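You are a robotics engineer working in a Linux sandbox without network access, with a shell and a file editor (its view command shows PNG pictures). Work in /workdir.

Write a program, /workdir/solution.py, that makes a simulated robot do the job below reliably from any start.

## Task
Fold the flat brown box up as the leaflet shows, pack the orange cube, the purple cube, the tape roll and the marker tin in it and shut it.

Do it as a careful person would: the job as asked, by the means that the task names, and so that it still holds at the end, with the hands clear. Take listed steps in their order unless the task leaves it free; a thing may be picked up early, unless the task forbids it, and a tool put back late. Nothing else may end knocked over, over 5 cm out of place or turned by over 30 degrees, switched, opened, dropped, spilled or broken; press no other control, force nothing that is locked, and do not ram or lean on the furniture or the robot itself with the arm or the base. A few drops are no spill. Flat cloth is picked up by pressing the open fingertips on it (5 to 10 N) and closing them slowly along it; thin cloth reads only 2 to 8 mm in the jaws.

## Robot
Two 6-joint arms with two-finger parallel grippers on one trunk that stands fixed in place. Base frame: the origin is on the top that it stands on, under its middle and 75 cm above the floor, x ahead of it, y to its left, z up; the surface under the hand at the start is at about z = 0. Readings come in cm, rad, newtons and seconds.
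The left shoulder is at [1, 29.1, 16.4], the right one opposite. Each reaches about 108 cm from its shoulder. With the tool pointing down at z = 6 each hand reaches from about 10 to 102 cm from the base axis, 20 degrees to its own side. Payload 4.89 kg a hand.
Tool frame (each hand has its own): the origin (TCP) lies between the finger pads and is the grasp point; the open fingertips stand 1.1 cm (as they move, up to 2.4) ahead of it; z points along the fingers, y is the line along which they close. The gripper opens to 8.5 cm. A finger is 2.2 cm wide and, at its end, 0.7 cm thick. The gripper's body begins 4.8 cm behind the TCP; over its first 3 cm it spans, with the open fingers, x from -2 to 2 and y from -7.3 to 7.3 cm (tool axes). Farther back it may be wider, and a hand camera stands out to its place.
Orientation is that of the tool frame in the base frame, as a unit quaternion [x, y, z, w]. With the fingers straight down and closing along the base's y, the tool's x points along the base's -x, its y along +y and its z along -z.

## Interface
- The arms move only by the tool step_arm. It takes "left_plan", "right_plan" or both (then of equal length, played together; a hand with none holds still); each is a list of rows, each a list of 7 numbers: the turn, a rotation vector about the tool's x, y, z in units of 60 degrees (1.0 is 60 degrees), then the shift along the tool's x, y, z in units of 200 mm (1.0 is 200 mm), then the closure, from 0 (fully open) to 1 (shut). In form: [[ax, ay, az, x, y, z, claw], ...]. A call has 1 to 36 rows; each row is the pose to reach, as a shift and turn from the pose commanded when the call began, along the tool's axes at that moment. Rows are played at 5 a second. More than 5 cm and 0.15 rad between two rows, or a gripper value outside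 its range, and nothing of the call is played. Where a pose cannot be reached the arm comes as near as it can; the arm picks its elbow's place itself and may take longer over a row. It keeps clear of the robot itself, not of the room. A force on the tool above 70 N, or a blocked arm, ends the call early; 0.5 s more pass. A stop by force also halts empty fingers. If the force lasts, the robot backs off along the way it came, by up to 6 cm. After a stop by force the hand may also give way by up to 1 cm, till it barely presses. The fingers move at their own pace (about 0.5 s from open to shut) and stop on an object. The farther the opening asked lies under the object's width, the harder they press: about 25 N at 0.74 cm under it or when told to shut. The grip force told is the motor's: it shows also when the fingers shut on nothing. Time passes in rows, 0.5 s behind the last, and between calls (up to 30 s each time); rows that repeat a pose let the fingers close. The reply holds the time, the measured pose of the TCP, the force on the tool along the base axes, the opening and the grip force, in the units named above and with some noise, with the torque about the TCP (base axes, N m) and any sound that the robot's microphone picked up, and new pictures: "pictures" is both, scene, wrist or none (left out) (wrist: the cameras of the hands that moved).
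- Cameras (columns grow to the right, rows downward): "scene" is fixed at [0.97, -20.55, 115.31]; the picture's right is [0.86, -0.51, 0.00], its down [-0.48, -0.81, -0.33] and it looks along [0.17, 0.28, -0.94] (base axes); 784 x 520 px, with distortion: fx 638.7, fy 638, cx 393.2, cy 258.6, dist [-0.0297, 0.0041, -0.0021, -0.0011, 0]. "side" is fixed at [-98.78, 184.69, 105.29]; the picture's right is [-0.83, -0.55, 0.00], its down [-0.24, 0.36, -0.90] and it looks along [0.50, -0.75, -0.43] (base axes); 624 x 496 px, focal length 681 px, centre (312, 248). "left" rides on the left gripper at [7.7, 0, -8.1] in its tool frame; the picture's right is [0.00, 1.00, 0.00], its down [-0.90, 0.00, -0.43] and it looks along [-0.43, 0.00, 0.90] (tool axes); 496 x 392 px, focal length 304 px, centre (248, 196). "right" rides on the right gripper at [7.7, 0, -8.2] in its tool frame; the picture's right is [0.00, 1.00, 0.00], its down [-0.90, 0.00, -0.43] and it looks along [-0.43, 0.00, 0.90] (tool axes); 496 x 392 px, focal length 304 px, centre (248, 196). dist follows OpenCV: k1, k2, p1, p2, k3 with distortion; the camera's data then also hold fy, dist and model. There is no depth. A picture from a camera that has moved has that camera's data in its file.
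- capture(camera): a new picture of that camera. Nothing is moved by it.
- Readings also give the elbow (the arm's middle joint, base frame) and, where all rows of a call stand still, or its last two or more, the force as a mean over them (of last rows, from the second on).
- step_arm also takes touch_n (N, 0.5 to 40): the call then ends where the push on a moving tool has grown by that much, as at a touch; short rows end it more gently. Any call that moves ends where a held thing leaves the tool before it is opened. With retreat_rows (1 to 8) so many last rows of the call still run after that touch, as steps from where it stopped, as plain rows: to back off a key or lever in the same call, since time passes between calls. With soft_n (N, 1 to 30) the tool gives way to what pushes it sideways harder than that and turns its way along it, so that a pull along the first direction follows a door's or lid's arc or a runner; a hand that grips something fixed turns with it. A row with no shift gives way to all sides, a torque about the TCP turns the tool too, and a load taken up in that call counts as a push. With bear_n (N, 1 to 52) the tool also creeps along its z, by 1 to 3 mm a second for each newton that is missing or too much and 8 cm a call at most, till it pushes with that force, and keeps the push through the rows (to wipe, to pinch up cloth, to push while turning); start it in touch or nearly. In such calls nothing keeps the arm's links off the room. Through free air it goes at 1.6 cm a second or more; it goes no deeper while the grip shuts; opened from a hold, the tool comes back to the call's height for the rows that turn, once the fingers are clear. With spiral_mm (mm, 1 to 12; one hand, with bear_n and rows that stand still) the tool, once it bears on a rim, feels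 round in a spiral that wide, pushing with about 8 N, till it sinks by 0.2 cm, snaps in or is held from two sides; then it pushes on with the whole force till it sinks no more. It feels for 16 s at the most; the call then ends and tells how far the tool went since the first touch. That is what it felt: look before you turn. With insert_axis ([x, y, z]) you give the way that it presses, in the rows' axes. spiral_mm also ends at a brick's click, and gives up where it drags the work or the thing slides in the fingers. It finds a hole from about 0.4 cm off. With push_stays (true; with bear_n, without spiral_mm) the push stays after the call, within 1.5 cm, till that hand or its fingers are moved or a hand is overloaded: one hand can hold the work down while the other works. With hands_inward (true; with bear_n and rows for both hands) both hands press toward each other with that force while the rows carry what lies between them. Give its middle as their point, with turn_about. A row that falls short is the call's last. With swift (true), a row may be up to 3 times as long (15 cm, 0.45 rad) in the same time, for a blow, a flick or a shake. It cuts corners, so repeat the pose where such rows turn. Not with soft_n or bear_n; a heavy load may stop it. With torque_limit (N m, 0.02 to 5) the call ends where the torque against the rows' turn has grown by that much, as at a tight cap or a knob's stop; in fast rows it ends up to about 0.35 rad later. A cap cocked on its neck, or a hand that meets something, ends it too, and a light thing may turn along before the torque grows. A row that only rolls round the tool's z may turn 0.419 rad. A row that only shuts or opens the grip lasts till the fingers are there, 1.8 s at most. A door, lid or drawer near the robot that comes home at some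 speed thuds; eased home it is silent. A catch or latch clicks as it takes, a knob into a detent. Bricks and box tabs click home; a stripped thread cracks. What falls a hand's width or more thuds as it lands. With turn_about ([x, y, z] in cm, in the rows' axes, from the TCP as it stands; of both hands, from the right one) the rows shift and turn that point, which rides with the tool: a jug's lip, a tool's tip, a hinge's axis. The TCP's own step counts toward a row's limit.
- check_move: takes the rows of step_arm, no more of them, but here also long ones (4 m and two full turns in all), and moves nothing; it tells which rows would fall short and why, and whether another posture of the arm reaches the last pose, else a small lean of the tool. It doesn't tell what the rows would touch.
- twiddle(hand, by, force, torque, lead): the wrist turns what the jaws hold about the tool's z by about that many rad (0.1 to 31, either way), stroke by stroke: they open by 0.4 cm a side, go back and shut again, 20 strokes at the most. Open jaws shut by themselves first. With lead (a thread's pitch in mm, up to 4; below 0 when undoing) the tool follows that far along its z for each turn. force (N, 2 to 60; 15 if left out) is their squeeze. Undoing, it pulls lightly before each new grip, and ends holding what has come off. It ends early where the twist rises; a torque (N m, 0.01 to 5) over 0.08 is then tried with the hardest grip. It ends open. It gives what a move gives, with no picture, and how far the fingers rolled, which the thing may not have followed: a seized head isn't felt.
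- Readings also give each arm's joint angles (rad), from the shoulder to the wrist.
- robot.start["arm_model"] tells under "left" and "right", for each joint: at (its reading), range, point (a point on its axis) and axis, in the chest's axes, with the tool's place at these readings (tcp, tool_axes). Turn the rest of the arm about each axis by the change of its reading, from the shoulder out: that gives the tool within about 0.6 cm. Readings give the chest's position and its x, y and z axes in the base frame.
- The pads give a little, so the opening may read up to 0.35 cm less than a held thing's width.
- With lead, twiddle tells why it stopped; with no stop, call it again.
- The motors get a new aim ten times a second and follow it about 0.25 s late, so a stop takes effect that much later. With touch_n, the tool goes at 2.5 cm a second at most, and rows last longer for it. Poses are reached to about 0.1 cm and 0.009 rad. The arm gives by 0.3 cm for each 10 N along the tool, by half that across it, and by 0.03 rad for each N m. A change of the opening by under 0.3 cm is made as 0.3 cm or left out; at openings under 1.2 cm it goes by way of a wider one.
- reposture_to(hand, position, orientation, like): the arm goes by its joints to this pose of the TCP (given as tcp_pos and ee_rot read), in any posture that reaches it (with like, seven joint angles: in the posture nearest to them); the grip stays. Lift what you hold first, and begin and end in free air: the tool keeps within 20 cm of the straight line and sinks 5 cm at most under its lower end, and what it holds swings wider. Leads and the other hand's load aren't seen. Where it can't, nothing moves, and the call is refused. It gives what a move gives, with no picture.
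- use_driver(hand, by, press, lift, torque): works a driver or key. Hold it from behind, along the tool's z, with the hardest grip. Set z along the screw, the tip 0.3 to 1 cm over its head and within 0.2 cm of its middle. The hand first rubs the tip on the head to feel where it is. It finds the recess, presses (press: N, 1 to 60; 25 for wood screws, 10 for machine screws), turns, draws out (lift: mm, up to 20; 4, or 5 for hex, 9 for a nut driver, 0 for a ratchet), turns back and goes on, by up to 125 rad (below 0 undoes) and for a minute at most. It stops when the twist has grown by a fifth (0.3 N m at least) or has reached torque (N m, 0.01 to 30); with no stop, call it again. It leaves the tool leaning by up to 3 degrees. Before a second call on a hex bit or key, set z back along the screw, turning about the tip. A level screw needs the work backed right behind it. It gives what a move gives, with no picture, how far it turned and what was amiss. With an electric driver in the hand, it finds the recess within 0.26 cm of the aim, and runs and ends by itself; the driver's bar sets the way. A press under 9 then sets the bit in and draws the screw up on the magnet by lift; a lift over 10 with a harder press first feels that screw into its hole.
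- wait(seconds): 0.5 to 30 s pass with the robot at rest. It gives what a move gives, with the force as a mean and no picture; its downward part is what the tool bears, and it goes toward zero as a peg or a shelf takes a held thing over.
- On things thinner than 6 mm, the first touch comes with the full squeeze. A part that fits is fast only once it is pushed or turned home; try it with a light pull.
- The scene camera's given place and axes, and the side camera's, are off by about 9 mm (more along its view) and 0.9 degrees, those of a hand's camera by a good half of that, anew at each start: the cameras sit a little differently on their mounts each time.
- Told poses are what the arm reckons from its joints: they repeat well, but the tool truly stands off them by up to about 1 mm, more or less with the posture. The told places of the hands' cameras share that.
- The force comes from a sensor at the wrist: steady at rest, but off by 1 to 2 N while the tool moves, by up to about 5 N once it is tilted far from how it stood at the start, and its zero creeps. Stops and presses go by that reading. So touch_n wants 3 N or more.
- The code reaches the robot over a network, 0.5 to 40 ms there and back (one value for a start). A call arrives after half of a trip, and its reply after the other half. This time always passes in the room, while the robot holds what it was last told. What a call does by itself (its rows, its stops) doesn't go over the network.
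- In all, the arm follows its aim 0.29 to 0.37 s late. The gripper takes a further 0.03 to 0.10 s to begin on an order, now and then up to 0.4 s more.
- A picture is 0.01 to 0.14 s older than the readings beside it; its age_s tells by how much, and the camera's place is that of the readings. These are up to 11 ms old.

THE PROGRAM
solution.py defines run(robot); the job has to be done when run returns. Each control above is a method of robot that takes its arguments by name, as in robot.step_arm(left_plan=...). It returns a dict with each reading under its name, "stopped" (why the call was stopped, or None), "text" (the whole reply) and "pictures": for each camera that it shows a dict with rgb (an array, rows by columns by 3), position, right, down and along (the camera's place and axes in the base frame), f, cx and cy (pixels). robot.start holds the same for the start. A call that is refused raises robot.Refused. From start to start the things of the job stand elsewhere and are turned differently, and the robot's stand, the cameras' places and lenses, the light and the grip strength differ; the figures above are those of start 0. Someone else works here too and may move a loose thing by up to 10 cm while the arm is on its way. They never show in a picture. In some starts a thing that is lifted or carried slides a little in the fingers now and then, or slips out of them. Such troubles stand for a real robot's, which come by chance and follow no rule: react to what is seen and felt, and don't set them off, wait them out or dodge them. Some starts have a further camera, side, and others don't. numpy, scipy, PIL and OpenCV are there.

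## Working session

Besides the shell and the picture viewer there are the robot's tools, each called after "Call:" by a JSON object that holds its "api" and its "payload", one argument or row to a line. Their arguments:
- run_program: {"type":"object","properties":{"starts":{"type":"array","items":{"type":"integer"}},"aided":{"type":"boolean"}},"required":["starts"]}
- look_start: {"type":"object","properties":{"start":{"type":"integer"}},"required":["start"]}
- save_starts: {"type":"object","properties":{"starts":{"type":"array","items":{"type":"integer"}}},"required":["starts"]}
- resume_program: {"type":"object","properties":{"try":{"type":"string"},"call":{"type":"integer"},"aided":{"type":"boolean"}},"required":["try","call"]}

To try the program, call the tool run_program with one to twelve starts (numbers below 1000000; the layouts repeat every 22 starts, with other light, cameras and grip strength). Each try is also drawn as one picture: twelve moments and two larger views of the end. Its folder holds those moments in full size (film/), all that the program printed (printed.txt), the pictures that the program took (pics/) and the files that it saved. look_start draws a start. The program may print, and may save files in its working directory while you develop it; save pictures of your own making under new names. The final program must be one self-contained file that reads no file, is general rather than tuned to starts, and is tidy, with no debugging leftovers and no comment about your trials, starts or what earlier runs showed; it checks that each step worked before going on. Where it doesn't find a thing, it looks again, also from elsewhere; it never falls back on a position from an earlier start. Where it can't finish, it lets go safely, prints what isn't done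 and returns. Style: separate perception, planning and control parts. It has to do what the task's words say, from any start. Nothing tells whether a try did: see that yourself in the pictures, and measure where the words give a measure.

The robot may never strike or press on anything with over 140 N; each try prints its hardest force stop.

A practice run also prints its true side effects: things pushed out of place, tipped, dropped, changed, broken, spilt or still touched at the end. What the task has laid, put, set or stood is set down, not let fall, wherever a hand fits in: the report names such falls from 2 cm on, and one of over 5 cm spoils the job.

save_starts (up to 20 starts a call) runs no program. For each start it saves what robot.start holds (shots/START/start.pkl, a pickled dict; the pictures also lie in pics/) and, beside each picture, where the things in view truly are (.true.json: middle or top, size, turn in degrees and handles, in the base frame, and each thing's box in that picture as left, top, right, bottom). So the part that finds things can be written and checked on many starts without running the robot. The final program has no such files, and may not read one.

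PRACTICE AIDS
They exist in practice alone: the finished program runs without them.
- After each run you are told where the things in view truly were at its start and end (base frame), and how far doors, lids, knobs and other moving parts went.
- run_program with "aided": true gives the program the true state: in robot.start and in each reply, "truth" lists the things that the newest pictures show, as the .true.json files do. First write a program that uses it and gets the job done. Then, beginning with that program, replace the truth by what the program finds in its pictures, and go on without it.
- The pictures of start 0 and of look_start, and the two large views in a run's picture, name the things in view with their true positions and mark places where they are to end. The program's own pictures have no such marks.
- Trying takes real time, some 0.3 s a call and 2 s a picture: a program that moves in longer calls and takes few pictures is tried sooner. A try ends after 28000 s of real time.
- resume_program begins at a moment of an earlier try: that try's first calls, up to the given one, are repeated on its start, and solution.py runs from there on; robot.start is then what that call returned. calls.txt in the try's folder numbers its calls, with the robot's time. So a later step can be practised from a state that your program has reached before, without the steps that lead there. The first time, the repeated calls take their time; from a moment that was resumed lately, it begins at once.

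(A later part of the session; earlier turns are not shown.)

```bash
cd /workdir && cat src/40_strokes.py
```

```text
# ======================================================================================
# Planning: the strokes that fold the box, in the box's frame
# ======================================================================================
# A role is one hand's share in a stroke: alternative rows of key poses, each with its room toward
# the box and its cost. A helper's `beside` names the worker's key poses that it has to keep clear of.
# A role that `presses` needs the table under its last pose. A variant's `errand` holds the balls of an arm
# that is busy elsewhere on the table, and that the box must leave room for.
Role = namedtuple("Role", "poses claw rooms costs beside presses", defaults=[False])
Variant = namedtuple("Variant", "offset work helps hands errand", defaults=[HANDS, None])
Stroke = namedtuple("Stroke", "name variants points tall")
Flap = namedtuple("Flap", "crease outward length offsets pins")  # pins: along the crease and behind it

SIGN = {"right": 1.0, "left": -1.0}
FLAPS = {"right side": Flap(9.4 * X, X, 5.0, (0, -5, 5), [(0, 16), (-5, 16), (5, 16)]),
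         "left side": Flap(-9.4 * X, -X, 5.0, (0, -5, 5), [(0, 16), (-5, 16), (5, 16)]),
         "inner": Flap(-15.2 * Y, -Y, 5.15, (0,), [(0, 18.5), (0, 22)]),
         "flap": Flap(33.7 * Y, Y, 4.0, (0, -5, 5), [(0, 15), (-6, 15), (6, 15), (-6, 11), (6, 11)])}
PEAKS = {"side": 152, "ear": 145, "inner": 115, "flap": 112, "wing": 155}  # card springs back by about 0.4
HELD = {"back": 47, "lid": 28, "flap": 172}  # the creases while a hand holds the lid
LET_GO = {"back": 43, "lid": 23, "flap": 104}
LID_PANELS = ("lid", "flap", "right wing", "left wing")
WALL_CLAW = claw_for(3.4)
FINGER = 0.63  # from the tool's axis to the outer face of the shut fingers
RIM_Y, RIM_Z = -9.55, 5.3
FLOOR_PINS = [(0, -3, CARD), (0, -5.5, CARD), (-5, -4, CARD), (5, -4, CARD)]
SLOTS = np.array([(x, y, CARD) for y in (-3.6, 3.8) for x in (-3.8, 3.8)])
RIDING_WIDTH = 6.4
LID_GRIP = 14.8  # how far from its crease the fingertips hold the lid
# Taking the lid: its slope, the fingertip's depth under its edge, the wrist's lean, and the fingers' opening.
SQUEEZING = [(120, 0.8, 25, 3.0), (108, 0.8, 12, 3.0), (98, 1.0, 0, 3.0), (92, 1.5, 0, 2.8), (90, 2.1, 0, 2.4),
             (90, 2.9, 0, 1.6), (90, 18.7 - LID_GRIP, 0, 1.1), (89.7, 18.7 - LID_GRIP, 0, 1.0)]


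def orientations(facings, leans=(), towards=(), cost=1.0):
    """Orientations with their costs."""
    tilts = [(0, 0)] + list(product(leans, towards))
    return [(upright(facing, lean, toward), cost * lean / 20) for lean, toward in tilts for facing in facings]


PIN_TURNS = orientations(range(0, 360, 45), (12, 24), range(0, 360, 45), 0.5)


def make_role(rows, claw=1.0, beside=None, shapes=(), touching=()):
    """A role from pairs of key poses and cost. Those that would hit the box in one of `shapes` are left out."""
    poses, costs = np.array([poses for poses, _ in rows]), np.array([cost for _, cost in rows])
    blocks = [block for angles in shapes for name, block in raised_blocks(angles).items() if name not in touching]
    gaps = (blocks_distance(gripper_balls(poses, claw), blocks) - RADII[GRIPPER]).min(-1)
    rooms = gaps.min(-1) + 1.2
    free = (rooms > 0) & (gaps[:, 0] > 0.3)
    return Role(poses[free], claw, rooms[free], costs[free], beside)


def tips_at(points, R, claw=1.0):
    return [at_tip(point, R, claw) for point in points]


def pin_role(points, shapes, beside, touching=(), turns=PIN_TURNS):
    """Pressing on the box with the shut fingers."""
    rows = [(tips_at([np.add(p, 7 * Z), p], R), cost) for p in points for R, cost in turns]
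    return make_role(rows, 1.0, beside, shapes, touching)._replace(presses=True)


def tall_blocks(shapes):
    return [(T, half) for angles in shapes for T, half in raised_blocks(angles).values() if T[2, 3] > 7.0]


def make_stroke(name, variants, shapes, sway=(np.eye(4),)):
    """`shapes` are the crease angles that the box goes through, `sway` the ways it may shift meanwhile."""
    points = np.concatenate([apply(T, box_points(angles)) for angles in shapes for T in sway])
    return Stroke(name, variants, points, tall_blocks(shapes))


def flap_point(flap, offset, out, z):
    """The place `out` beyond a flap's crease and `offset` along it."""
    return flap.crease + np.cross(Z, flap.outward) * offset + flap.outward * out + Z * z


def pressing_point(flap, offset, deg):
    """Where the shut fingertips hold a flap folded by this angle."""
    reach, (cos, sin, _) = flap.length - 1.0, heading(deg)
    return flap_point(flap, offset, reach * cos + CARD / 2 * sin + FINGER, reach * sin + CARD / 2 * (1 - cos))


def flap_stroke(name, angles):
    """Lifts a flat flap by its edge and folds it over. The inner wall then draws the front wall up."""
    flap, peak = FLAPS[name], PEAKS[name.split()[-1]]
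    along = np.degrees(np.arctan2(*flap.outward[1::-1])) + np.array([90, -90])
    shapes = [{**angles, name: deg} for deg in (0, 15, 60, 100, peak)]
    shapes += [{**angles, "front": deg} for deg in (15, 45, 90) if name == "inner"]
    variants = []
    for offset in flap.offsets:
        tips = [flap_point(flap, offset, flap.length + 1.5, z) for z in (8, 0)] + [pressing_point(flap, offset, peak)]
        tips += [flap_point(flap, offset, 3.0, flap.length + 4.0)] + [(0, -11, 13), (0, -9.9, 8)] * (name == "inner")
        work = make_role([(tips_at(tips, R), cost + abs(offset) / 20) for R, cost in orientations(along, (10,), along, 2)])
        pins = [flap_point(flap, at, -back, CARD) for at, back in flap.pins if at == offset or name == "flap"]
        variants.append(Variant(offset, work, [pin_role(pins, shapes, range(len(tips)))]))
    return make_stroke(name, variants, shapes)


def ear_signs(name):
    return SIGN[name.split()[0]], 1.0 if "back" in name else -1.0


def ear_path(name, angles, R, count):
    """The fingertips' way round an ear's crease, from outside the side wall."""
    (sx, sy), radius, peak = ear_signs(name), 4.6, PEAKS["ear"]
    crease_x = 9.4 + 3.0 * heading(angles[PANELS[name].parent])[0]
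    normal = heading(peak) * [sx, sy, 0]
    half = 1.1 * abs(normal @ R[:, 0]) + FINGER * abs(normal @ R[:, 1]) + CARD / 2 + 2.2 * max(normal @ R[:, 2], 0)
    sweep = np.radians(np.linspace(-35, peak - np.degrees(np.arcsin(half / radius)), count))
    return np.column_stack([sx * (crease_x - radius * np.sin(sweep)), sy * (9.55 + radius * np.cos(sweep)),
                            np.full(count, 2.0)])


def ear_stroke(name, angles):
    """Sweeps an ear inward. The wrist may only lean outward: fingers that overhang the ear would jam it."""
    sx, sy = ear_signs(name)
    shapes = [{**angles, name: deg} for deg in (0, 45, 90)]
    rows, outward = [], np.degrees(np.arctan2(sy, sx))
    for R, cost in orientations(range(0, 360, 45), (9, 20), outward + np.array([-45, 0, 45]), 2):
        tips = ear_path(name, angles, R, 3)
        rows.append((tips_at([tips[0] + 7 * Z, *tips, tips[1] + 6 * Z], R), cost))
    pins = [(x * sx, y * sy, CARD) for x, y in [(-5, 0), (0, -5), (5, -5), (-5, -5)]]
    return make_stroke(name, [Variant(0, make_role(rows), [pin_role(pins, shapes, range(5))])], shapes)


def roll_stroke(name, angles):
    """Rolls the inner wall over the ears and pinches it, while the other hand presses its tabs home."""
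    shapes = [angles, {**angles, "front": 90, "inner": 30}]
    variants = []
    for x in (5, -5):
        tips = [(x, -19, 12), (x, -17, 7.5), (x, -6.8, 5.8), (x, RIM_Y, 2.0)]
        work = make_role([(tips_at(tips, R), cost) for R, cost in orientations((0, 180), (10,), (0, 180), 2)], 0.6)
        pin = pin_role([(-0.6 * x, 5, CARD), (-x, 3, CARD)], shapes, (0, 2, 3))
        press = pin_role([(-1.2 * x, RIM_Y, RIM_Z)], (), (3,), turns=orientations(range(0, 360, 45), (10,), (0, 180), 2))
        variants.append(Variant(x, work, [pin, press]))
    return make_stroke(name, variants, shapes)


def stands_up(angles):
    return angles["back"] > 10


def behind_lid(angles, deg, depth):
    """A point just behind the lid, `depth` under its far edge, with the lid pushed from rest to this slope.
    A back wall that has been raised before takes its share of the turn."""
    back = angles["back"] + 0.45 * (deg - slope(angles)) * stands_up(angles)
    below = np.interp(deg, [75, 90], [0, 1]) * (heading(deg)[0] * Y + (heading(deg)[1] - 1) * Z) + Z
    edge = apply(panel_frame("lid", {"back": back, "lid": deg - back}), [0, 33.7, CARD / 2])
    return edge + 0.2 * Y - depth * below


def slope(angles):
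    """The lid's angle against the table."""
    return angles["back"] + angles["lid"]


def riding_pose(R, point, lean, width=RIDING_WIDTH):
    """The pose with the inner edge of the rear fingertip at a point and the wrist leaning back."""
    R, rear = turn(-X, lean) @ R, np.sign(R[1, 1])
    return at_tip(point + 0.35 * rear * R[:, 1], R, claw_for(width), rear)


def swing(angles):
    """The slope that the lid needs before the fingers can close over its flap."""
    return 120 if angles["flap"] < 85 else 92


def riding_way(angles):
    """The rear fingertip's places, and the leans, that swing the lid up."""
    start, end = slope(angles), swing(angles)
    degs, lifted = np.linspace(start, end, int(abs(end - start)) // 4 + 2), max(start, 40)
    first = np.interp(start, [0, 8, 30], [0.1, 1.0, 1.8])
    depths = np.interp(degs, [lifted, (lifted + end) / 2, end], [first, 1.2, 0.8])
    return np.array([behind_lid(angles, *both) for both in zip(degs, depths)]), np.interp(degs, [end - 40, end], [10, 25])


def squeezing_poses(R, x, angles):
    """The poses in which the fingers close over the flap of the lid that they have swung up."""
    return [riding_pose(R, behind_lid(angles, min(deg, swing(angles)), depth) + x * X, lean, width)
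            for deg, depth, lean, width in SQUEEZING]


def holding_pose(R, x, angles, lean):
    """The pose of a hand that took the upright lid with orientation R, `x` from its middle."""
    return at_tip(apply(panel_frame("lid", angles), [x, 15 + LID_GRIP, CARD]), turn(-X, lean) @ R)


def raising_pose(R, x, back, squeeze=0.0):
    """The hand leans against the lid's crease, which would otherwise give in place of the back wall's.
    The weaker its grip, the more it has to."""
    angles = {"back": back, "lid": 90 - back + np.interp(back, [0, 50, 82], [0, 2, 4])}
    return holding_pose(R, x, angles, np.interp(back, [30, 82], [0, np.interp(squeeze, [13, 32], [20, 14])]))


def lid_stroke(name, angles):
    """Swings the lid up, takes hold of it and stands the back wall up by it. A lid that has to be taken
    once more is taken in a way that lets the other hand fold the named wing on the spot."""
    slopes = [deg for deg in (10, 45, 105, 120) if slope(angles) < deg <= swing(angles)]
    shapes = [angles, {**angles, **HELD}] + [{**angles, "back": back, "lid": 90 - back} for back in (0, 90)]
    shapes += [{**angles, "lid": deg - angles["back"]} for deg in slopes]
    (points, leans), variants = riding_way(angles), []
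    keys = [(points[0] + [0, 3, 8], leans[0]), (points[0] + [0, 3, 0.5], leans[0])]
    keys += [(points[i], leans[i]) for i in (len(points) // 2, -1)]
    helps = [pin_role(FLOOR_PINS, shapes, (0, 3, 4, 5, 6, 7))]
    if stands_up(angles):
        helps.append(wing_role(name, {**angles, **HELD}))
    for x in (0, -2, 2):
        rows = [([riding_pose(R, point + x * X, lean) for point, lean in keys] + [squeezing_poses(R, x, angles)[2]]
                 + [raising_pose(R, x, 0), raising_pose(R, x, 82), holding_pose(R, x, HELD, 90 - slope(HELD))], cost + abs(x) / 3)
                for R, cost in orientations((0, 180), (10, 20), (0, 180), 0.6)]
        variants.append(Variant(x, make_role(rows, 0.5), helps))
    return make_stroke(name, variants, shapes)


FINGER_CORNERS = np.array([(x, side * y, z) for x in (-1.1, 1.1) for side in (-1, 1)
                           for y, z in ((FINGER, 0), (1.2, -0.7), (1.2, -1.6))])
HELD_AXES = turn(-X, 90 - slope(HELD))  # from the upright lid to the held one
HELD_GRIP = apply(panel_frame("lid", HELD), [0, 15 + LID_GRIP, CARD])


def wing_point(sign, R, deg):
    """Where the shut fingertips hold a wing of the held lid at an angle.
    Their inner corner bears on it far from its crease, where the push twists the lid least."""
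    along, normal = heading(-deg) * [sign, 1, 0], heading(90 - deg) * [sign, 1, 0]
    corners = FINGER_CORNERS @ R.T @ HELD_AXES
    bearing = np.exp(-corners @ (normal + np.interp(deg, [30, 90], [0.5, 0]) * along) / 0.2)
    reach = np.interp(deg, [45, 80, 115, 140], [3.3, 2.5, 2.5, 3.0]) - bearing @ (corners @ along) / bearing.sum()
    offset = [8.85 * sign, 0.15, -0.3] + reach * along + (CARD / 2 - (corners @ normal).min()) * normal
    return HELD_GRIP + HELD_AXES @ offset


def wing_role(name, angles):
    sign = SIGN[name.split()[0]]
    turns = orientations(range(0, 360, 45), (15, 30, 45), [270 + sign * deg for deg in (0, 40, 80, 110)], 0.4)
    turns = [(HELD_AXES @ R, cost) for R, cost in turns]
    paths = [([wing_point(sign, R, deg) for deg in (-25, 30, 90, PEAKS["wing"])], R, cost) for R, cost in turns]
    rows = [(tips_at([tips[0] + 6 * Z, *tips], R), cost) for tips, R, cost in paths]
    return make_role(rows, 1.0, (-1,), [angles], (name,))


def wing_stroke(name, angles, holder, hold):
    """Folds a wing while the other hand holds the lid in the pose `hold`. The box sways meanwhile."""
    variant = Variant(0, make_role([([hold], 0.0)]), [wing_role(name, angles)], (holder,))
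    return make_stroke(name, [variant], [angles, {**angles, **LET_GO}], [hinge(HELD_GRIP, Z, deg) for deg in (-4, 4)])


def grasp_poses(name, places, facings, lean):
    """Poses above and at a good in these places. The wrist leans about the line on which the fingers close."""
    good, (cos, sin, _) = GOODS[name], heading(abs(lean))
    depth = (good.height / 2 - 0.35 - 1.1 * sin) / cos
    turns = [upright(facing, lean, facing) for facing in facings]
    poses = np.array([at_tip(place + good.height / 2 * Z + depth * R[:, 2], R, claw_for(good.width))
                      for place in places for R in turns])
    return np.stack([shifted(poses, 9 * Z), poses], 1)


def pack_stroke(scene, name):
    """Sets a good down in the box. A variant's offset is the pair of poses in which its hand takes the good up."""
    good, lying, variants = GOODS[name], scene.goods[name], []
    around = replace(scene, goods={key: T for key, T in scene.goods.items() if key != name})
    slots = [slot for slot in SLOTS if goods_distance(slot, scene.packed) > good.radius + 0.5]
    for hand, lean in product(HANDS, (0, 12, -12, 22, -22)):
        picks = grasp_poses(name, [lying[:3, 3]], yaw_of(lying) + np.arange(0, 360, good.period), lean)
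        rooms, balls = arm_room(around, hand, picks, claw_for(good.width + 2.5))
        rooms, beside_box = rooms.min(1), np.nan_to_num((scene.box_distance(balls) - BULK).min((1, 2)))
        best = np.argmax(np.minimum(rooms, AMPLE) + np.clip(beside_box, -1, 1) - 99 * (rooms <= 0))
< truncated lines 268-347 >
...oke, variant, hand, bound):
    tall, work, best = [(scene.box @ T, half) for T, half in stroke.tall], variant.work, None
    rows, rooms, balls = role_options(scene, work, hand, tall, bound)
    helpers = []
    for role in variant.helps if len(rows) else ():
        helpers.append((role, *role_options(scene, role, other(hand), tall, bound)))
        if not len(helpers[-1][1]):
            return None
    for row, room, keys in list(zip(rows, rooms, balls))[:6]:
        cost, helps, leeway = work.costs[row], [], 0.0
        for role, help_rows, help_rooms, help_balls in helpers:
            if room - cost <= bound:
                break
            apart = np.min([ball_gaps(help_balls, GUARD, keys[key], GUARD).min(1) for key in role.beside], 0)
            both = np.minimum(apart, help_rooms)
            j = np.argmax(both - role.costs[help_rows] + 0.02 * np.minimum(apart, 8))
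            room, leeway = min(room, both[j]), max(leeway, role.costs[help_rows[j]])
            helps.append(role.poses[help_rows[j]])
        if len(helps) == len(helpers) and room - cost - leeway > bound:
            best = Plan(room - cost - leeway, room, stroke, hand, variant.offset, work.poses[row], helps)
            bound = best.score
    return best


def plan_stroke(scene, stroke, bound=-3.0):
    """The best choice of hands and poses for a stroke with the box where it lies; None if none beats `bound`."""
    best = None
    for variant in stroke.variants:
        if variant.errand is not None and (scene.box_distance(variant.errand) - BULK).min() < 0.3:
            continue
        for hand in variant.hands:
            best = plan_variant(scene, stroke, variant, hand, best.score if best else bound) or best
    return best


# ======================================================================================
# Planning: where the box has to lie, and how it gets there
# ======================================================================================
class Table:
    """The room around the box at every place of a lattice, and the cheapest ways there from where it lies.
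    `holding` names a hand that has to come along, and its pose on the box."""
    XS, YS, YAWS = np.arange(6.0, 47), np.arange(-32.0, 35), np.arange(-100.0, 101, 5)
    CELL, RIM, LEVELS = 0.5, 45.0, (0.0, 2 * CARD, 6.0)

    def __init__(self, scene, holding=None):
        xs, ys = (np.arange(a[0] - self.RIM, a[-1] + self.RIM, self.CELL) for a in (self.XS, self.YS))
        ground = np.stack([*np.meshgrid(xs, ys, indexing="ij"), np.full((len(xs), len(ys)), 0.5)], -1)
        self.scene, self.holding, self.corner, self.points = scene, holding, ground[0, 0, :2], box_points(scene.angles)
        tray = [] if scene.tray is None else [(scene.tray, np.array([*TRAY_SIZE / 2, 9]))]
        low = np.minimum(scene.furniture_distance(ground), blocks_distance(ground, tray)) - 0.5
        feet = rod_distance(ground, footprints(10.2 if self.points[:, 2].max() > 2 else 8.0))
        high = scene.furniture_distance(ground + self.LEVELS[2] * Z) - 0.5
        self.maps = np.array([low, np.minimum(low, feet), np.minimum(high, feet)], np.float32)

    def maps_for(self, points):
        """Pairs of distance map and points. High card passes over the tray. Flat card may lie under the robot's
        feet, as it does at the start, but the middle of the floor has to stay clear of them."""
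        points = np.concatenate([points, ring(4.0, 1.0, 12)])
        levels = np.digitize(points[:, 2], self.LEVELS[1:])
        return [(distances, np.unique((points[levels == k, :2] / self.CELL).round(), axis=0) * self.CELL)
                for k, distances in enumerate(self.maps)]

    def holder_room(self, places):
        if self.holding is None:
            return np.full(len(places), 99.0)
        (hand, hold), tall = self.holding, tall_blocks([self.scene.angles])
        return np.concatenate([arm_room(self.scene, hand, part @ hold, 1.0, [(part @ T, half) for T, half in tall])[0] - 0.7
                               for part in np.array_split(places, len(places) // 2000 + 1)])

    def room_at(self, places, points):
        rooms = []
        for distances, part in self.maps_for(points):
            cells = (apply_all(places, np.column_stack([part, 0 * part[:, 0]]))[..., :2] - self.corner) / self.CELL
            rooms.append(ndimage.map_coordinates(distances, np.moveaxis(cells, -1, 0), order=1, mode="nearest")
                         .min(-1, initial=99.0))
        return np.minimum.reduce([*rooms, self.holder_room(places)])

    def room_all_over(self, points):
        rooms = np.full((len(self.XS), len(self.YS), len(self.YAWS)), 99.0, np.float32)
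        for (distances, part), (k, yaw) in product(self.maps_for(points), enumerate(self.YAWS)):
            room = rooms[..., k].copy()
            for i, j in ((part @ turn(Z, yaw)[:2, :2].T + self.RIM) / self.CELL).round().astype(int):
                np.minimum(room, distances[i::2, j::2][:len(self.XS), :len(self.YS)], out=room)
            rooms[..., k] = room
        return rooms

    def place(self, node):
        return planar(self.XS[node[0]], self.YS[node[1]], self.YAWS[node[2]])

    def explore(self):
        """Finds the effort of sliding the box to each place. Narrow passages count many times over."""
        rooms, box = self.room_all_over(self.points), self.scene.box
        if self.holding is not None:
            rooms[rooms > -2] = np.minimum(rooms[rooms > -2], self.holder_room(np.array([*map(self.place, np.argwhere(rooms > -2))])))
        here = tuple(np.abs(axis - value).argmin() for axis, value in
                     zip((self.XS, self.YS, self.YAWS), (*box[:2, 3], yaw_of(box))))
        toll = np.where(rooms >= min(-0.7, rooms[here] - 0.4), 1 + np.maximum(2 - rooms, 0) ** 4, np.inf)
        number, links = np.arange(rooms.size).reshape(rooms.shape), []
        for step in list(product((1, 0, -1), repeat=3))[:13]:
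            a, b = (tuple(slice(max(-s * way, 0), n - max(s * way, 0)) for s, n in zip(step, rooms.shape)) for way in (1, -1))
            length = np.linalg.norm(np.multiply(step, (1, 1, 1.3))) * (toll[a] + toll[b]) / 2
            free = np.isfinite(length)
            links.append((length[free], number[a][free], number[b][free]))
        lengths, starts, ends = map(np.concatenate, zip(*links))
        graph = sparse.csr_matrix((lengths, (starts, ends)), (rooms.size,) * 2)
        effort, self.before = dijkstra(graph, False, number[here], return_predecessors=True)
        self.effort = effort.reshape(rooms.shape)

    def best_place(self, stroke, samples=150):
        """The reachable place where a stroke has most room for little effort: its node and the plan there."""
        rooms, rng = self.room_all_over(stroke.points), np.random.default_rng(0)
        penalty = 0.5 * np.maximum(2.0 - rooms, 0) + 0.01 * self.effort + 0.1 * np.maximum(12 - self.XS, 0)[:, None, None]
        penalty[rooms < 0.3] = np.inf
        nodes = np.argwhere(np.isfinite(penalty))
        nodes = nodes[rng.permutation(len(nodes))[:samples]]
        found, tried = [(-6.0, None, None)], set()

        def consider(node, bound):
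            node = tuple(np.clip(node, 0, np.array(rooms.shape) - 1))
            if node not in tried and bound + penalty[node] < AMPLE:
                tried.add(node)
                plan = plan_stroke(replace(self.scene, box=self.place(node)), stroke, bound + penalty[node])
                if plan and plan.score - penalty[node] > found[-1][0]:
                    found.append((plan.score - penalty[node], node, plan))
                    found.sort(key=lambda entry: -entry[0])

        for node in sorted(map(tuple, nodes), key=lambda node: penalty[node]):
            consider(node, found[0][0] - 0.7 * (found[0][0] < 1.0))
        for spread in np.linspace(3.0, 0.7, samples if len(found) > 1 else 0):
            node = found[rng.integers(min(len(found) - 1, int(spread + 0.5)))][1]
            consider(node + rng.normal(0, spread, 3).round().astype(int), found[0][0] + 0.05)
        return found[0]

    def best_of(self, strokes):
        """The best place for the first of some strokes that has a good one, or else for any."""
        best = (-9.0, None, None)
        for stroke in strokes:
            best = max(best, self.best_place(stroke), key=lambda entry: entry[0])
            if best[0] > 1.0:
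                break
        if best[2] is None or best[2].room < 0.2:
            best = max([best, self.best_place(strokes[0], 700)], key=lambda entry: entry[0])
        if best[2] is None or best[2].room < 0:
            raise Failed(f"there is no place with room for the {strokes[0].name}")
        return best

    def way_to(self, node):
        """Places, about 1 cm apart, from where the box lies to a node, straight wherever that is no tighter."""
        numbers = [np.ravel_multi_index(node, self.effort.shape)]
        while self.before[numbers[-1]] >= 0:
            numbers.append(self.before[numbers[-1]])
        stops = [self.scene.box] + [self.place(np.unravel_index(n, self.effort.shape)) for n in numbers[-2::-1] or numbers]
        rooms, way, i = np.minimum(self.room_at(np.array(stops), self.points), 2.0), [stops[0]], 0
        while i < len(stops) - 1:
            for j in range(len(stops) - 1, i, -1):
                distance, angle = gap(stops[i], stops[j])
                line = np.array([blend(stops[i], stops[j], s) for s in np.linspace(0, 1, int(distance + 15 * angle) + 2)])
                needed = np.interp(np.linspace(i, j, len(line)), range(len(rooms)), rooms) - 0.4
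                if j == i + 1 or (self.room_at(line, self.points) >= needed).all():
                    way, i = way + list(line[1:]), j
                    break
        return np.array(way)


def sliding_role(angles):
    """The grips by which the box can be slid: a pinch on a standing wall, or open fingers on the flat blank."""
    walls = [((9.4 * s, y), 90) for side, s in SIGN.items() if angles[side + " side"] > 55 for y in (-4, 0, 4)]
    walls += [((x, RIM_Y), 0) for x in (-4, 0, 4) if angles["rim"] > 70]
    rows = [(tips_at([(*spot, 10), (*spot, 2.8)], R), cost + 0.8 * (along == 0)) for spot, along in walls
            for R, cost in orientations((along, along + 180), (12, 24), (along, along + 180))]
    if rows:
        return make_role(rows, WALL_CLAW, None, [angles], [name for name in PANELS if name not in LID_PANELS])
    return make_role([(tips_at([(x, y, 7), (x, y, CARD)], R, 0.0), np.hypot(x, y - 7) / 8) for x in (-4, 0, 4)
                      for y in (-3, 2, 7, 12, 17) for R, _ in orientations(range(0, 360, 45))], 0.0)


def plan_slide(scene, way):
    """The hand and grip that take the box farthest along a way: the hand, its key poses, and how many places."""
    role, tall, best = sliding_role(scene.angles), tall_blocks([scene.angles]), (-99.0, None, None, 0)
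    for hand in HANDS:
        alive, rooms, last = np.arange(len(role.poses)), np.minimum(role.rooms, AMPLE), None
        for count, place in enumerate(way, 1):
            poses = place @ role.poses[alive]
            room = arm_room(scene, hand, poses, role.claw, [(place @ T, half) for T, half in tall])[0].min(1)
            roll = joints_for(hand, poses[:, 1])[:, 5]
            good = (room > 0.5) & (np.abs(roll - (roll if last is None else last)) < 1)
            alive, rooms, last = alive[good], np.minimum(rooms, room)[good], roll[good]
            if not len(alive):
                break
            scores = 0.25 * count + 2.0 * (count == len(way)) + rooms - role.costs[alive]
            if count > 1 and scores.max() > best[0]:
                best = (scores.max(), hand, role.poses[alive[scores.argmax()]], count)
    return best[1:] + (role.claw,)


# ======================================================================================
# Planning: where to look from
# ======================================================================================
CAMERA = np.array([7.7, 0, -8.1])
SIGHT = unit([-0.26, 0, 0.97])  # the middle of what the fingers leave free of the picture


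def stands_out(eyes, points, angles):
    """Which points have no part of the box, in this shape, before or behind them as seen from each eye."""
    covered = False
    for name, panel in PANELS.items():
        T = np.linalg.inv(panel_frame(name, angles) @ pose(CARD / 2 * Z))
        start, end = apply(T, eyes)[:, None], apply(T, points)
        hit = (start + (end - start) * start[..., 2:] / (start - end)[..., 2:])[..., :2]
        covered |= ((hit > panel.outline.min(0) - 0.3) & (hit < panel.outline.max(0) + 0.3)).all(-1)
    return ~covered


def telltale_area(box, eyes, shows, shapes):
    """The area by which the outlines of two shapes of the box differ as seen from each eye."""
    eyes, area = apply(np.linalg.inv(box), eyes), 0.0
    for (angles, others), (name, panel) in product((shapes, shapes[::-1]), PANELS.items()):
        frame, middle = panel_frame(name, angles), panel.outline.mean(0)
        if not np.allclose(frame, panel_frame(name, others), atol=0.1):
            points = apply(frame, edge_points(middle + 0.7 * (panel.outline - middle), 2.5, CARD / 2))
            facing = np.abs(unit(points - eyes[:, None]) @ frame[:3, 2])
            telling = stands_out(eyes, points, others) & shows(apply(box, points))
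            area += np.ptp(panel.outline, axis=0).prod() * (facing * telling).mean(1)
    return area


def plan_views(scene, hand, q, claw, neighbour, points, distances, shapes):
    """Poses from which a hand's camera sees the points and can tell the first of some shapes of the box
    from the others. They come best first, each with its merit."""
    turns = np.array([upright(facing, lean, facing + toward) for facing in range(0, 360, 30)
                      for lean, toward in ((0, 0), (15, 0), (18, 90), (18, 180), (18, 270))])
    middle = (points.min(0) + points.max(0)) / 2
    poses = np.array([pose(middle - R @ (CAMERA + distance * SIGHT), R) for R in turns for distance in distances])
    goals = joints_for(hand, poses)
    free = clearance(scene, hand, goals, claw, neighbour) > 2.0
    poses, goals = poses[free], goals[free]
    eyes, own = poses[:, :3, 3] + poses[:, :3, :3] @ CAMERA, balls_of(hand, goals, claw)

    def shows(points):
        rays = (points - eyes[:, None]) @ poses[:, :3, :3] @ turn(Y, -25.5)
        framed = (np.abs(rays[..., 0]) < 0.6 * rays[..., 2]) & (np.abs(rays[..., 1]) < 0.77 * rays[..., 2])
        return framed & ~hidden_by(eyes, points, own, RADII + 0.3) & ~hidden_by(eyes, points, neighbour, RADII + 0.8)

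    telling = 1.0
    for shape in shapes[1:]:
        telling = np.minimum(telling, 0.4 + telltale_area(scene.box, eyes, shows, (shapes[0], shape)) / 12)
    merit = telling * shows(points).mean(1) - 0.05 * np.linalg.norm(goals - q, axis=1)
    merit -= 0.004 * np.linalg.norm(eyes - middle, axis=1)
    return [(merit[i], hand, poses[i]) for i in np.argsort(-merit)]
```

```bash
cd /workdir && sed -n 266,350p src/40_strokes.py; cat src/30_motion.py src/50_control.py
```

```text
        rooms, beside_box = rooms.min(1), np.nan_to_num((scene.box_distance(balls) - BULK).min((1, 2)))
        best = np.argmax(np.minimum(rooms, AMPLE) + np.clip(beside_box, -1, 1) - 99 * (rooms <= 0))
        if rooms[best] > 0 and slots:
            rows = [(keys, abs(lean) / 5 / good.height) for keys in grasp_poses(name, slots, range(0, 360, 15), lean)]
            role = make_role(rows, claw_for(good.width + 1.2), None, [scene.angles])
            beside = (goods_distance(gripper_balls(role.poses, role.claw), scene.packed) - RADII[GRIPPER]).min((1, 2))
            role = role._replace(rooms=np.minimum(np.minimum(role.rooms, beside + 0.8), rooms[best] + 0.5))
            variants.append(Variant(picks[best], role, [], (hand,), balls[best]))
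    return make_stroke(name, variants, [scene.angles])


# The back wall's and the lid's angle, and how far from the lid's crease the fingers push. The back wall has to
# stand before the wings come down over its ears, so the fingers go down to the crease and then rub upward.
SHUTTING = [(35, 50, 12), (35, 50, 0.9), (73, 36, 2.0), (91, 43, 3.3), (91, 65, 6.0), (90, 80, 13), (90, 91, 14)]


def shutting_point(R, x, back, lid, reach):
    """Where the shut fingertips touch the lid's outside, `reach` from its crease."""
    frame = panel_frame("lid", {"back": back, "lid": lid})
    sides = R[:, :2].T @ -frame[:3, 2]
    corner = R[:, :2] @ (np.tanh(8 * sides) * [1.1, FINGER])
    return apply(frame, [x, 15.0 + reach, 0]) + corner


def swinging_way(angles, x):
    """The fingertips' way down behind the lid, and on with its edge until it is nearly upright."""
    way = [behind_lid(angles, deg, 4.5) + [x, 1.3, 0] for deg in np.linspace(min(slope(angles), 80), 84, 8)]
    return [way[0] + [0, 3.5, 9], way[0] + [0, 3.5, 0], *way]


def shut_stroke(name, angles):
    shapes = [angles] + [{**angles, "back": back, "lid": lid} for back, lid in ((62, 33), (90, 50), (90, 70), (90, 90))]
    variants = []
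    for x in (-2, 2):
        rows, behind = [], swinging_way(angles, x)[:2]
        for facing, (lean, toward) in product((90, 270), [(12, 90), (20, 45), (20, 135), (22, 90)]):
            R = upright(facing, lean, toward)
            tips = behind + [shutting_point(R, x, *SHUTTING[i]) for i in (0, 1, 3, 5, 6)]
            rows.append((tips_at(tips, R), (lean - 12) / 20 + 0.5 * (facing == 270)))
        fence = [(tips_at([(x, -13.0, 9), (x, -9.95 - (FINGER_CORNERS @ R[1]).max(), 2.5)], R), cost)
                 for R, cost in orientations(range(0, 360, 45), (15, 28), (225, 270, 315), 0.3)]
        variants.append(Variant(x, make_role(rows), [make_role(fence, 1.0, range(7), shapes)]))
    return make_stroke(name, variants, shapes)


# ======================================================================================
# Planning: which hand does what
# ======================================================================================
Plan = namedtuple("Plan", "score room stroke hand offset work helps")
AMPLE = 3.0  # more room than this is no gain


def arm_room(scene, hand, poses, claw, tall=()):
    """The room around an arm in these poses, and its balls. `tall` are blocks that its links must miss."""
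    q = joints_for(hand, poses)
    balls = balls_of(hand, q, claw)
    room = np.minimum.reduce([own_clearance(hand, q, balls),
                              (scene.furniture_distance(balls[..., 3:, :]) - RADII[3:]).min(-1),
                              (blocks_distance(balls[..., ~GRIPPER, :], tall) - BULK[~GRIPPER]).min(-1)])
    return np.nan_to_num(room, nan=-99.0), balls


def role_options(scene, role, hand, tall, bound):
    """The rows of a role that score over `bound` with the box where it lies: numbers, rooms, the arm's balls."""
    poses = scene.box @ role.poses
    q = joints_for(hand, poses)
    with np.errstate(invalid="ignore"):
        usable = np.abs(np.diff(q, axis=1)).max((1, 2), initial=0.0) < 2.5
    usable &= np.isfinite(q).all((1, 2)) & (np.minimum(role.rooms, AMPLE) - role.costs > bound)
    if role.presses:
        usable &= poses[:, -1, 0, 3] > TABLE_REAR
    rows, rooms = np.flatnonzero(usable), np.minimum(role.rooms, AMPLE)[usable]
    for key in np.roll(range(poses.shape[1]), -1):
        if len(rows):
            rooms = np.minimum(rooms, arm_room(scene, hand, poses[rows, key], role.claw, tall)[0])
            good = rooms - role.costs[rows] > bound
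            rows, rooms = rows[good], rooms[good]
    order = np.argsort(role.costs[rows] - rooms, kind="stable")
    return rows[order], rooms[order], balls_of(hand, q[rows[order]], role.claw)


def plan_variant(scene, stroke, variant, hand, bound):
    tall, work, best = [(scene.box @ T, half) for T, half in stroke.tall], variant.work, None
    rows, rooms, balls = role_options(scene, work, hand, tall, bound)
    helpers = []
# ======================================================================================
# Planning: free space
# ======================================================================================
@dataclass
class Scene:
    """What is known of the things on the table."""
    box: np.ndarray = None
    angles: dict = field(default_factory=lambda: dict.fromkeys(PANELS, 0.0))
    leaflet: np.ndarray = None
    tray: np.ndarray = None
    clutter: Clutter = Clutter(GROUND[..., 0] > 32, 27.0)  # until the table has been seen
    goods: dict = field(default_factory=dict)  # poses of those outside the box
    packed: dict = field(default_factory=dict)  # poses of those inside, in the box's frame

    def forget(self, name):
        self.goods.pop(name, None)
        self.packed.pop(name, None)

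    def furniture_distance(self, points):
        """Distance to all things but the box."""
        distance = np.minimum(self.clutter.distance(points), goods_distance(points, self.goods))
        if self.tray is not None:
            distance = np.minimum(distance, tray_distance(points, self.tray))
        return distance if self.leaflet is None else np.minimum(distance, leaflet_distance(points, self.leaflet))

    def box_distance(self, points):
        """Distance to the raised panels of the box."""
        blocks = raised_blocks(self.angles).values() if self.box is not None else ()
        return blocks_distance(points, [(self.box @ T, half) for T, half in blocks])


def own_clearance(hand, q, balls):
    """How far an arm is from its joints' ends (1 cm for 0.015 rad), from itself, the other's foot and the post."""
    far, fore = GRIPPER | (PARTS == "wrist"), PARTS == "fore"
    room = np.minimum.reduce([
        np.minimum(q - JOINT_LOW, JOINT_HIGH - q).min(-1) / 0.015,
        ball_gaps(balls[..., far, :], RADII[far], balls[..., HEAVY, :], GUARD[HEAVY] + 0.8),
        ball_gaps(balls[..., GRIPPER, :], RADII[GRIPPER], balls[..., fore, :], RADII[fore] + 0.5),
        ball_gaps(balls[..., 6:, :], GUARD[6:], FEET[other(hand)], GUARD[:3]),
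        (rod_distance(balls[..., 6:, :], POST) - RADII[6:]).min(-1) - 0.5])
    return np.nan_to_num(room, nan=-99.0)


def clearance(scene, hand, q, claw, neighbour=None):
    """The least room around an arm at joint angles q. `neighbour` holds the other arm's balls."""
    balls = balls_of(hand, q, claw)
    moving = balls[..., 3:, :]
    solid = np.minimum.reduce([scene.box_distance(moving), scene.furniture_distance(moving), moving[..., 2] - CARD])
    room = np.minimum(own_clearance(hand, q, balls), (solid - BULK[3:]).min(-1))
    if neighbour is not None:
        room = np.minimum(room, ball_gaps(balls, GUARD, neighbour, GUARD))
    return np.nan_to_num(room, nan=-99.0)


def joint_line(a, b, step=0.04):
    return np.linspace(a, b, int(np.abs(b - a).max() / step) + 2)


def find_route(room_at, start, goal, margin, tries=400):
    """Joint-space corners of a free way from start to goal (two trees that grow toward each other).
    The way keeps `margin` of room, less only near ends that have less. Returns None if there is none."""
    rng = np.random.default_rng(0)
    ends = np.array([start, goal])
    end_room = np.minimum(room_at(ends) - 0.25, margin)

    def free_part(a, b):
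        line = joint_line(a, b)
        from_ends = np.linalg.norm(line[:, None] - ends, axis=-1)
        needed = np.minimum((end_room + 2.5 * from_ends).min(1), margin)
        blocked = np.flatnonzero(room_at(line) < needed)
        return (line, True) if len(blocked) == 0 else (line[:blocked[0]], False)

    if free_part(start, goal)[1]:
        return [start, goal]
    trees = [[[start]], [[goal]]]
    for k in range(tries):
        target = start + rng.uniform() * (goal - start) + rng.normal(0, 0.25 + 0.5 * k / tries, 6) * [1, 1, 1, 1, 0.6, 2]
        joined = []
        for tree in trees:
            branch = min(tree, key=lambda way: np.linalg.norm(way[-1] - target))
            line, whole = free_part(branch[-1], target)
            if len(line) > 2:
                tree.append(branch + [line[-1] if whole else line[-2]])
                target = tree[-1][-1]
            joined.append(tree[-1] if len(line) > 2 and (whole or not joined) else None)
        if all(way is not None for way in joined):
            way = joined[0] + joined[1][-2::-1]
            way = way if way[0] is start else way[::-1]
            for _ in range(30):
                dense = np.concatenate([joint_line(a, b, 0.15)[:-1] for a, b in zip(way, way[1:])] + [[goal]])
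                i, j = np.sort(rng.integers(len(dense), size=2))
                if j > i + 1 and free_part(dense[i], dense[j])[1]:
                    way = [*dense[:i + 1], *dense[j:]]
            return way
        trees.reverse()
    return None


# ======================================================================================
# Control
# ======================================================================================
CEILING = 17.0  # goods are carried under this height where that can be done


class Arms:
    """Moves the hands by poses in the base frame and keeps track of what they were told."""
    MAX_ROWS = 36

    def __init__(self, robot):
        self.robot, self.reply = robot, robot.start
        self.aim = {hand: self.pose(hand) for hand in HANDS}
        self.claw = {hand: round(claw_for(self.width(hand)), 1) for hand in HANDS}
        self.pressing = {hand: 0.0 for hand in HANDS}
        self.carrying = {hand: False for hand in HANDS}
        self.clicks = 0

    def note(self, reply):
        self.reply, self.clicks = reply, self.clicks + str(reply.get("heard")).count("click")

    def pose(self, hand):
        return pose(self.reply[hand + "_tcp_pos"], Rotation.from_quat(self.reply[hand + "_ee_rot"]).as_matrix())

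    def joints(self, hand):
        return np.delete(self.reply[hand + "_joint angles"], 2)

    def force(self, hand):
        return np.array(self.reply[hand + "_contact_force"])

    def width(self, hand):
        return self.reply[hand + "_grip_width"]

    def tip(self, hand):
        return apply(self.pose(hand), [0, 0, tip_ahead(self.claw[hand])])

    def balls(self, hand):
        return balls_of(hand, self.joints(hand), claw_for(self.width(hand)))

    def squeeze(self, hand):
        return self.reply[hand + "_gripper_force"]

    def encode(self, hand, rows):
        moves = np.linalg.inv(self.aim[hand]) @ np.array([T for T, _ in rows])
        turns = Rotation.from_matrix(moves[:, :3, :3]).as_rotvec() / (np.pi / 3)
        return np.column_stack([turns, moves[:, :3, 3] / 20, [claw for _, claw in rows]]).tolist()

    def play(self, hand, rows, partner=(), **options):
        """Plays rows of (pose, claw), with as many `partner` rows for the other hand if they are given.
        Returns whether a touch that was asked for ended them."""
        hitches = 0
        while rows:
            turned = [gap(self.aim[hand], T)[1] > 2.8 for T, _ in rows[:self.MAX_ROWS]] + [True]
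            part = rows[:turned.index(True)]
            plans = {hand + "_plan": self.encode(hand, part)}
            if partner:
                plans[other(hand) + "_plan"] = self.encode(other(hand), partner[-len(rows):][:len(part)])
            try:
                self.note(self.robot.step_arm(**plans, **options))
            except self.robot.Refused as refusal:
                raise Failed(f"a move was refused ({refusal})") from None
            stopped = self.reply["stopped"] or "out of reach" * ("out of reach" in self.reply["text"])
            if stopped and "as much as was asked" not in stopped: print("STOP", stopped, self.joints("left"), self.joints("right"))
            row = re.search(r"row (\d+)", stopped)
            done = min(int(row[1]), len(part)) if row else len(part)
            self.aim[hand], self.claw[hand] = part[done - 1]
            if partner:
                self.aim[other(hand)] = partner[done - 1 - len(rows)][0]
            self.pressing[hand], rows = options.get("bear_n", 0.0), rows[done:]
            if not stopped:
                continue
            self.aim[hand], hitches = self.pose(hand), hitches + 1
            if "as much as was asked" in stopped or ("touch_n" in options and "passed its limit" in stopped):
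                return True
            if stopped == "out of reach":
                raise FellShort(f"the {hand} hand did not reach its pose")
            if "left the tool" not in stopped or self.carrying[hand] or hitches > 8:
                raise Failed(f"the {hand} hand's move ended early ({stopped})")
            rows, partner = self.bridge(self.aim[hand], self.claw[hand], *part[done - 1], 2.0) + rows, ()
        return False

    @staticmethod
    def bridge(start, start_claw, goal, claw, step):
        """The rows of a straight line, at most `step` cm each."""
        distance, angle = gap(start, goal)
        count = int(max(distance / step, angle / min(0.13, 0.06 * step + 0.02))) + 1
        return [(blend(start, goal, k / count), float(start_claw + (claw - start_claw) * k / count))
                for k in range(1, count + 1)]

    def follow(self, hand, poses, claw=None, step=4.0, settle=0, **options):
        """Goes through poses in straight lines and stands for `settle` rows."""
        rows = [(self.aim[hand], self.claw[hand])]
        for target in zip(poses, np.broadcast_to(self.claw[hand] if claw is None else claw, len(poses))):
            rows += self.bridge(*rows[-1], *target, step)
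        return self.play(hand, rows[1:] + rows[-1:] * settle, **options)

    def shift(self, hand, by, **options):
        return self.follow(hand, [shifted(self.aim[hand], by)], **options)

    def feel(self, hand, by, force=4.0, step=0.12):
        """Moves slowly until the hand touches something; returns whether it did."""
        return self.shift(hand, by, step=step, touch_n=force)

    def grip(self, hand, claw):
        self.play(hand, [(self.aim[hand], claw)] * 3)

    def wait(self, seconds):
        self.note(self.robot.wait(seconds=seconds))

    def press(self, hand, force):
        """Bears straight down on what is under the fingertips and keeps doing so while the other hand works.
        As the arm gives it also pushes sideways, so it then yields to that side."""
        options = dict(bear_n=force, push_stays=True, insert_axis=(-Z @ self.aim[hand][:3, :3]).tolist())
        self.play(hand, [(self.aim[hand], self.claw[hand])] * 10, **options)
        f0=self.force(hand); p0=self.pose(hand)[:3,3]
        self.play(hand, [(shifted(self.aim[hand], 0.02 * self.force(hand) * [1, 1, 0]), self.claw[hand])] * 4, **options)
        print('   press',f0,self.force(hand),self.pose(hand)[:3,3]-p0)
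        self.aim[hand] = self.pose(hand)

    def withdraw(self, hand, by):
        """Moves off from a contact, then takes the measured pose as the aim."""
        sunk = -0.035 * self.pressing[hand] * Z
        self.aim[hand] = shifted(self.aim[hand], sunk)
        with suppress(FellShort):
            self.shift(hand, np.asarray(by) - sunk, step=2.0)
        self.aim[hand] = self.pose(hand)

    def travel(self, scene, hand, goal, claw):
        """Takes a hand through free space to a pose, or to joint angles. Returns False if no way is free."""
        start, neighbour = self.joints(hand), self.balls(other(hand))
        end = goal if goal.ndim == 1 else joints_for(hand, goal)
        claws = {claw_for(self.width(hand))} if self.carrying[hand] else {self.claw[hand], claw}
        room_at = lambda q: np.min([clearance(scene, hand, q, c, neighbour) for c in claws], axis=0)
        low_room_at = lambda q: np.minimum(room_at(q), CEILING - tcp_for(hand, q)[..., 2, 3])
        rules = [(low_room_at, 2.0)] * self.carrying[hand] + [(room_at, 2.3), (room_at, 1.2)]
        way = next(filter(None, (find_route(rule, start, end, margin) for rule, margin in rules if rule(end) > 0)), None)
        if way is None:
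            return False
        dense = tcp_for(hand, np.concatenate([joint_line(a, b, 0.008) for a, b in zip(way, way[1:])]))
        self.aim[hand] = last = self.pose(hand)
        rows = []
        for k, T in enumerate(dense):
            distance, angle = gap(last, T)
            if distance > 3.0 or angle > 0.11 or k == len(dense) - 1:
                rows.append((T, claw))
                last = T
        try:
            self.play(hand, rows + rows[-1:])
        except FellShort:
            return False
        self.aim[hand] = self.pose(hand)
        return True
```

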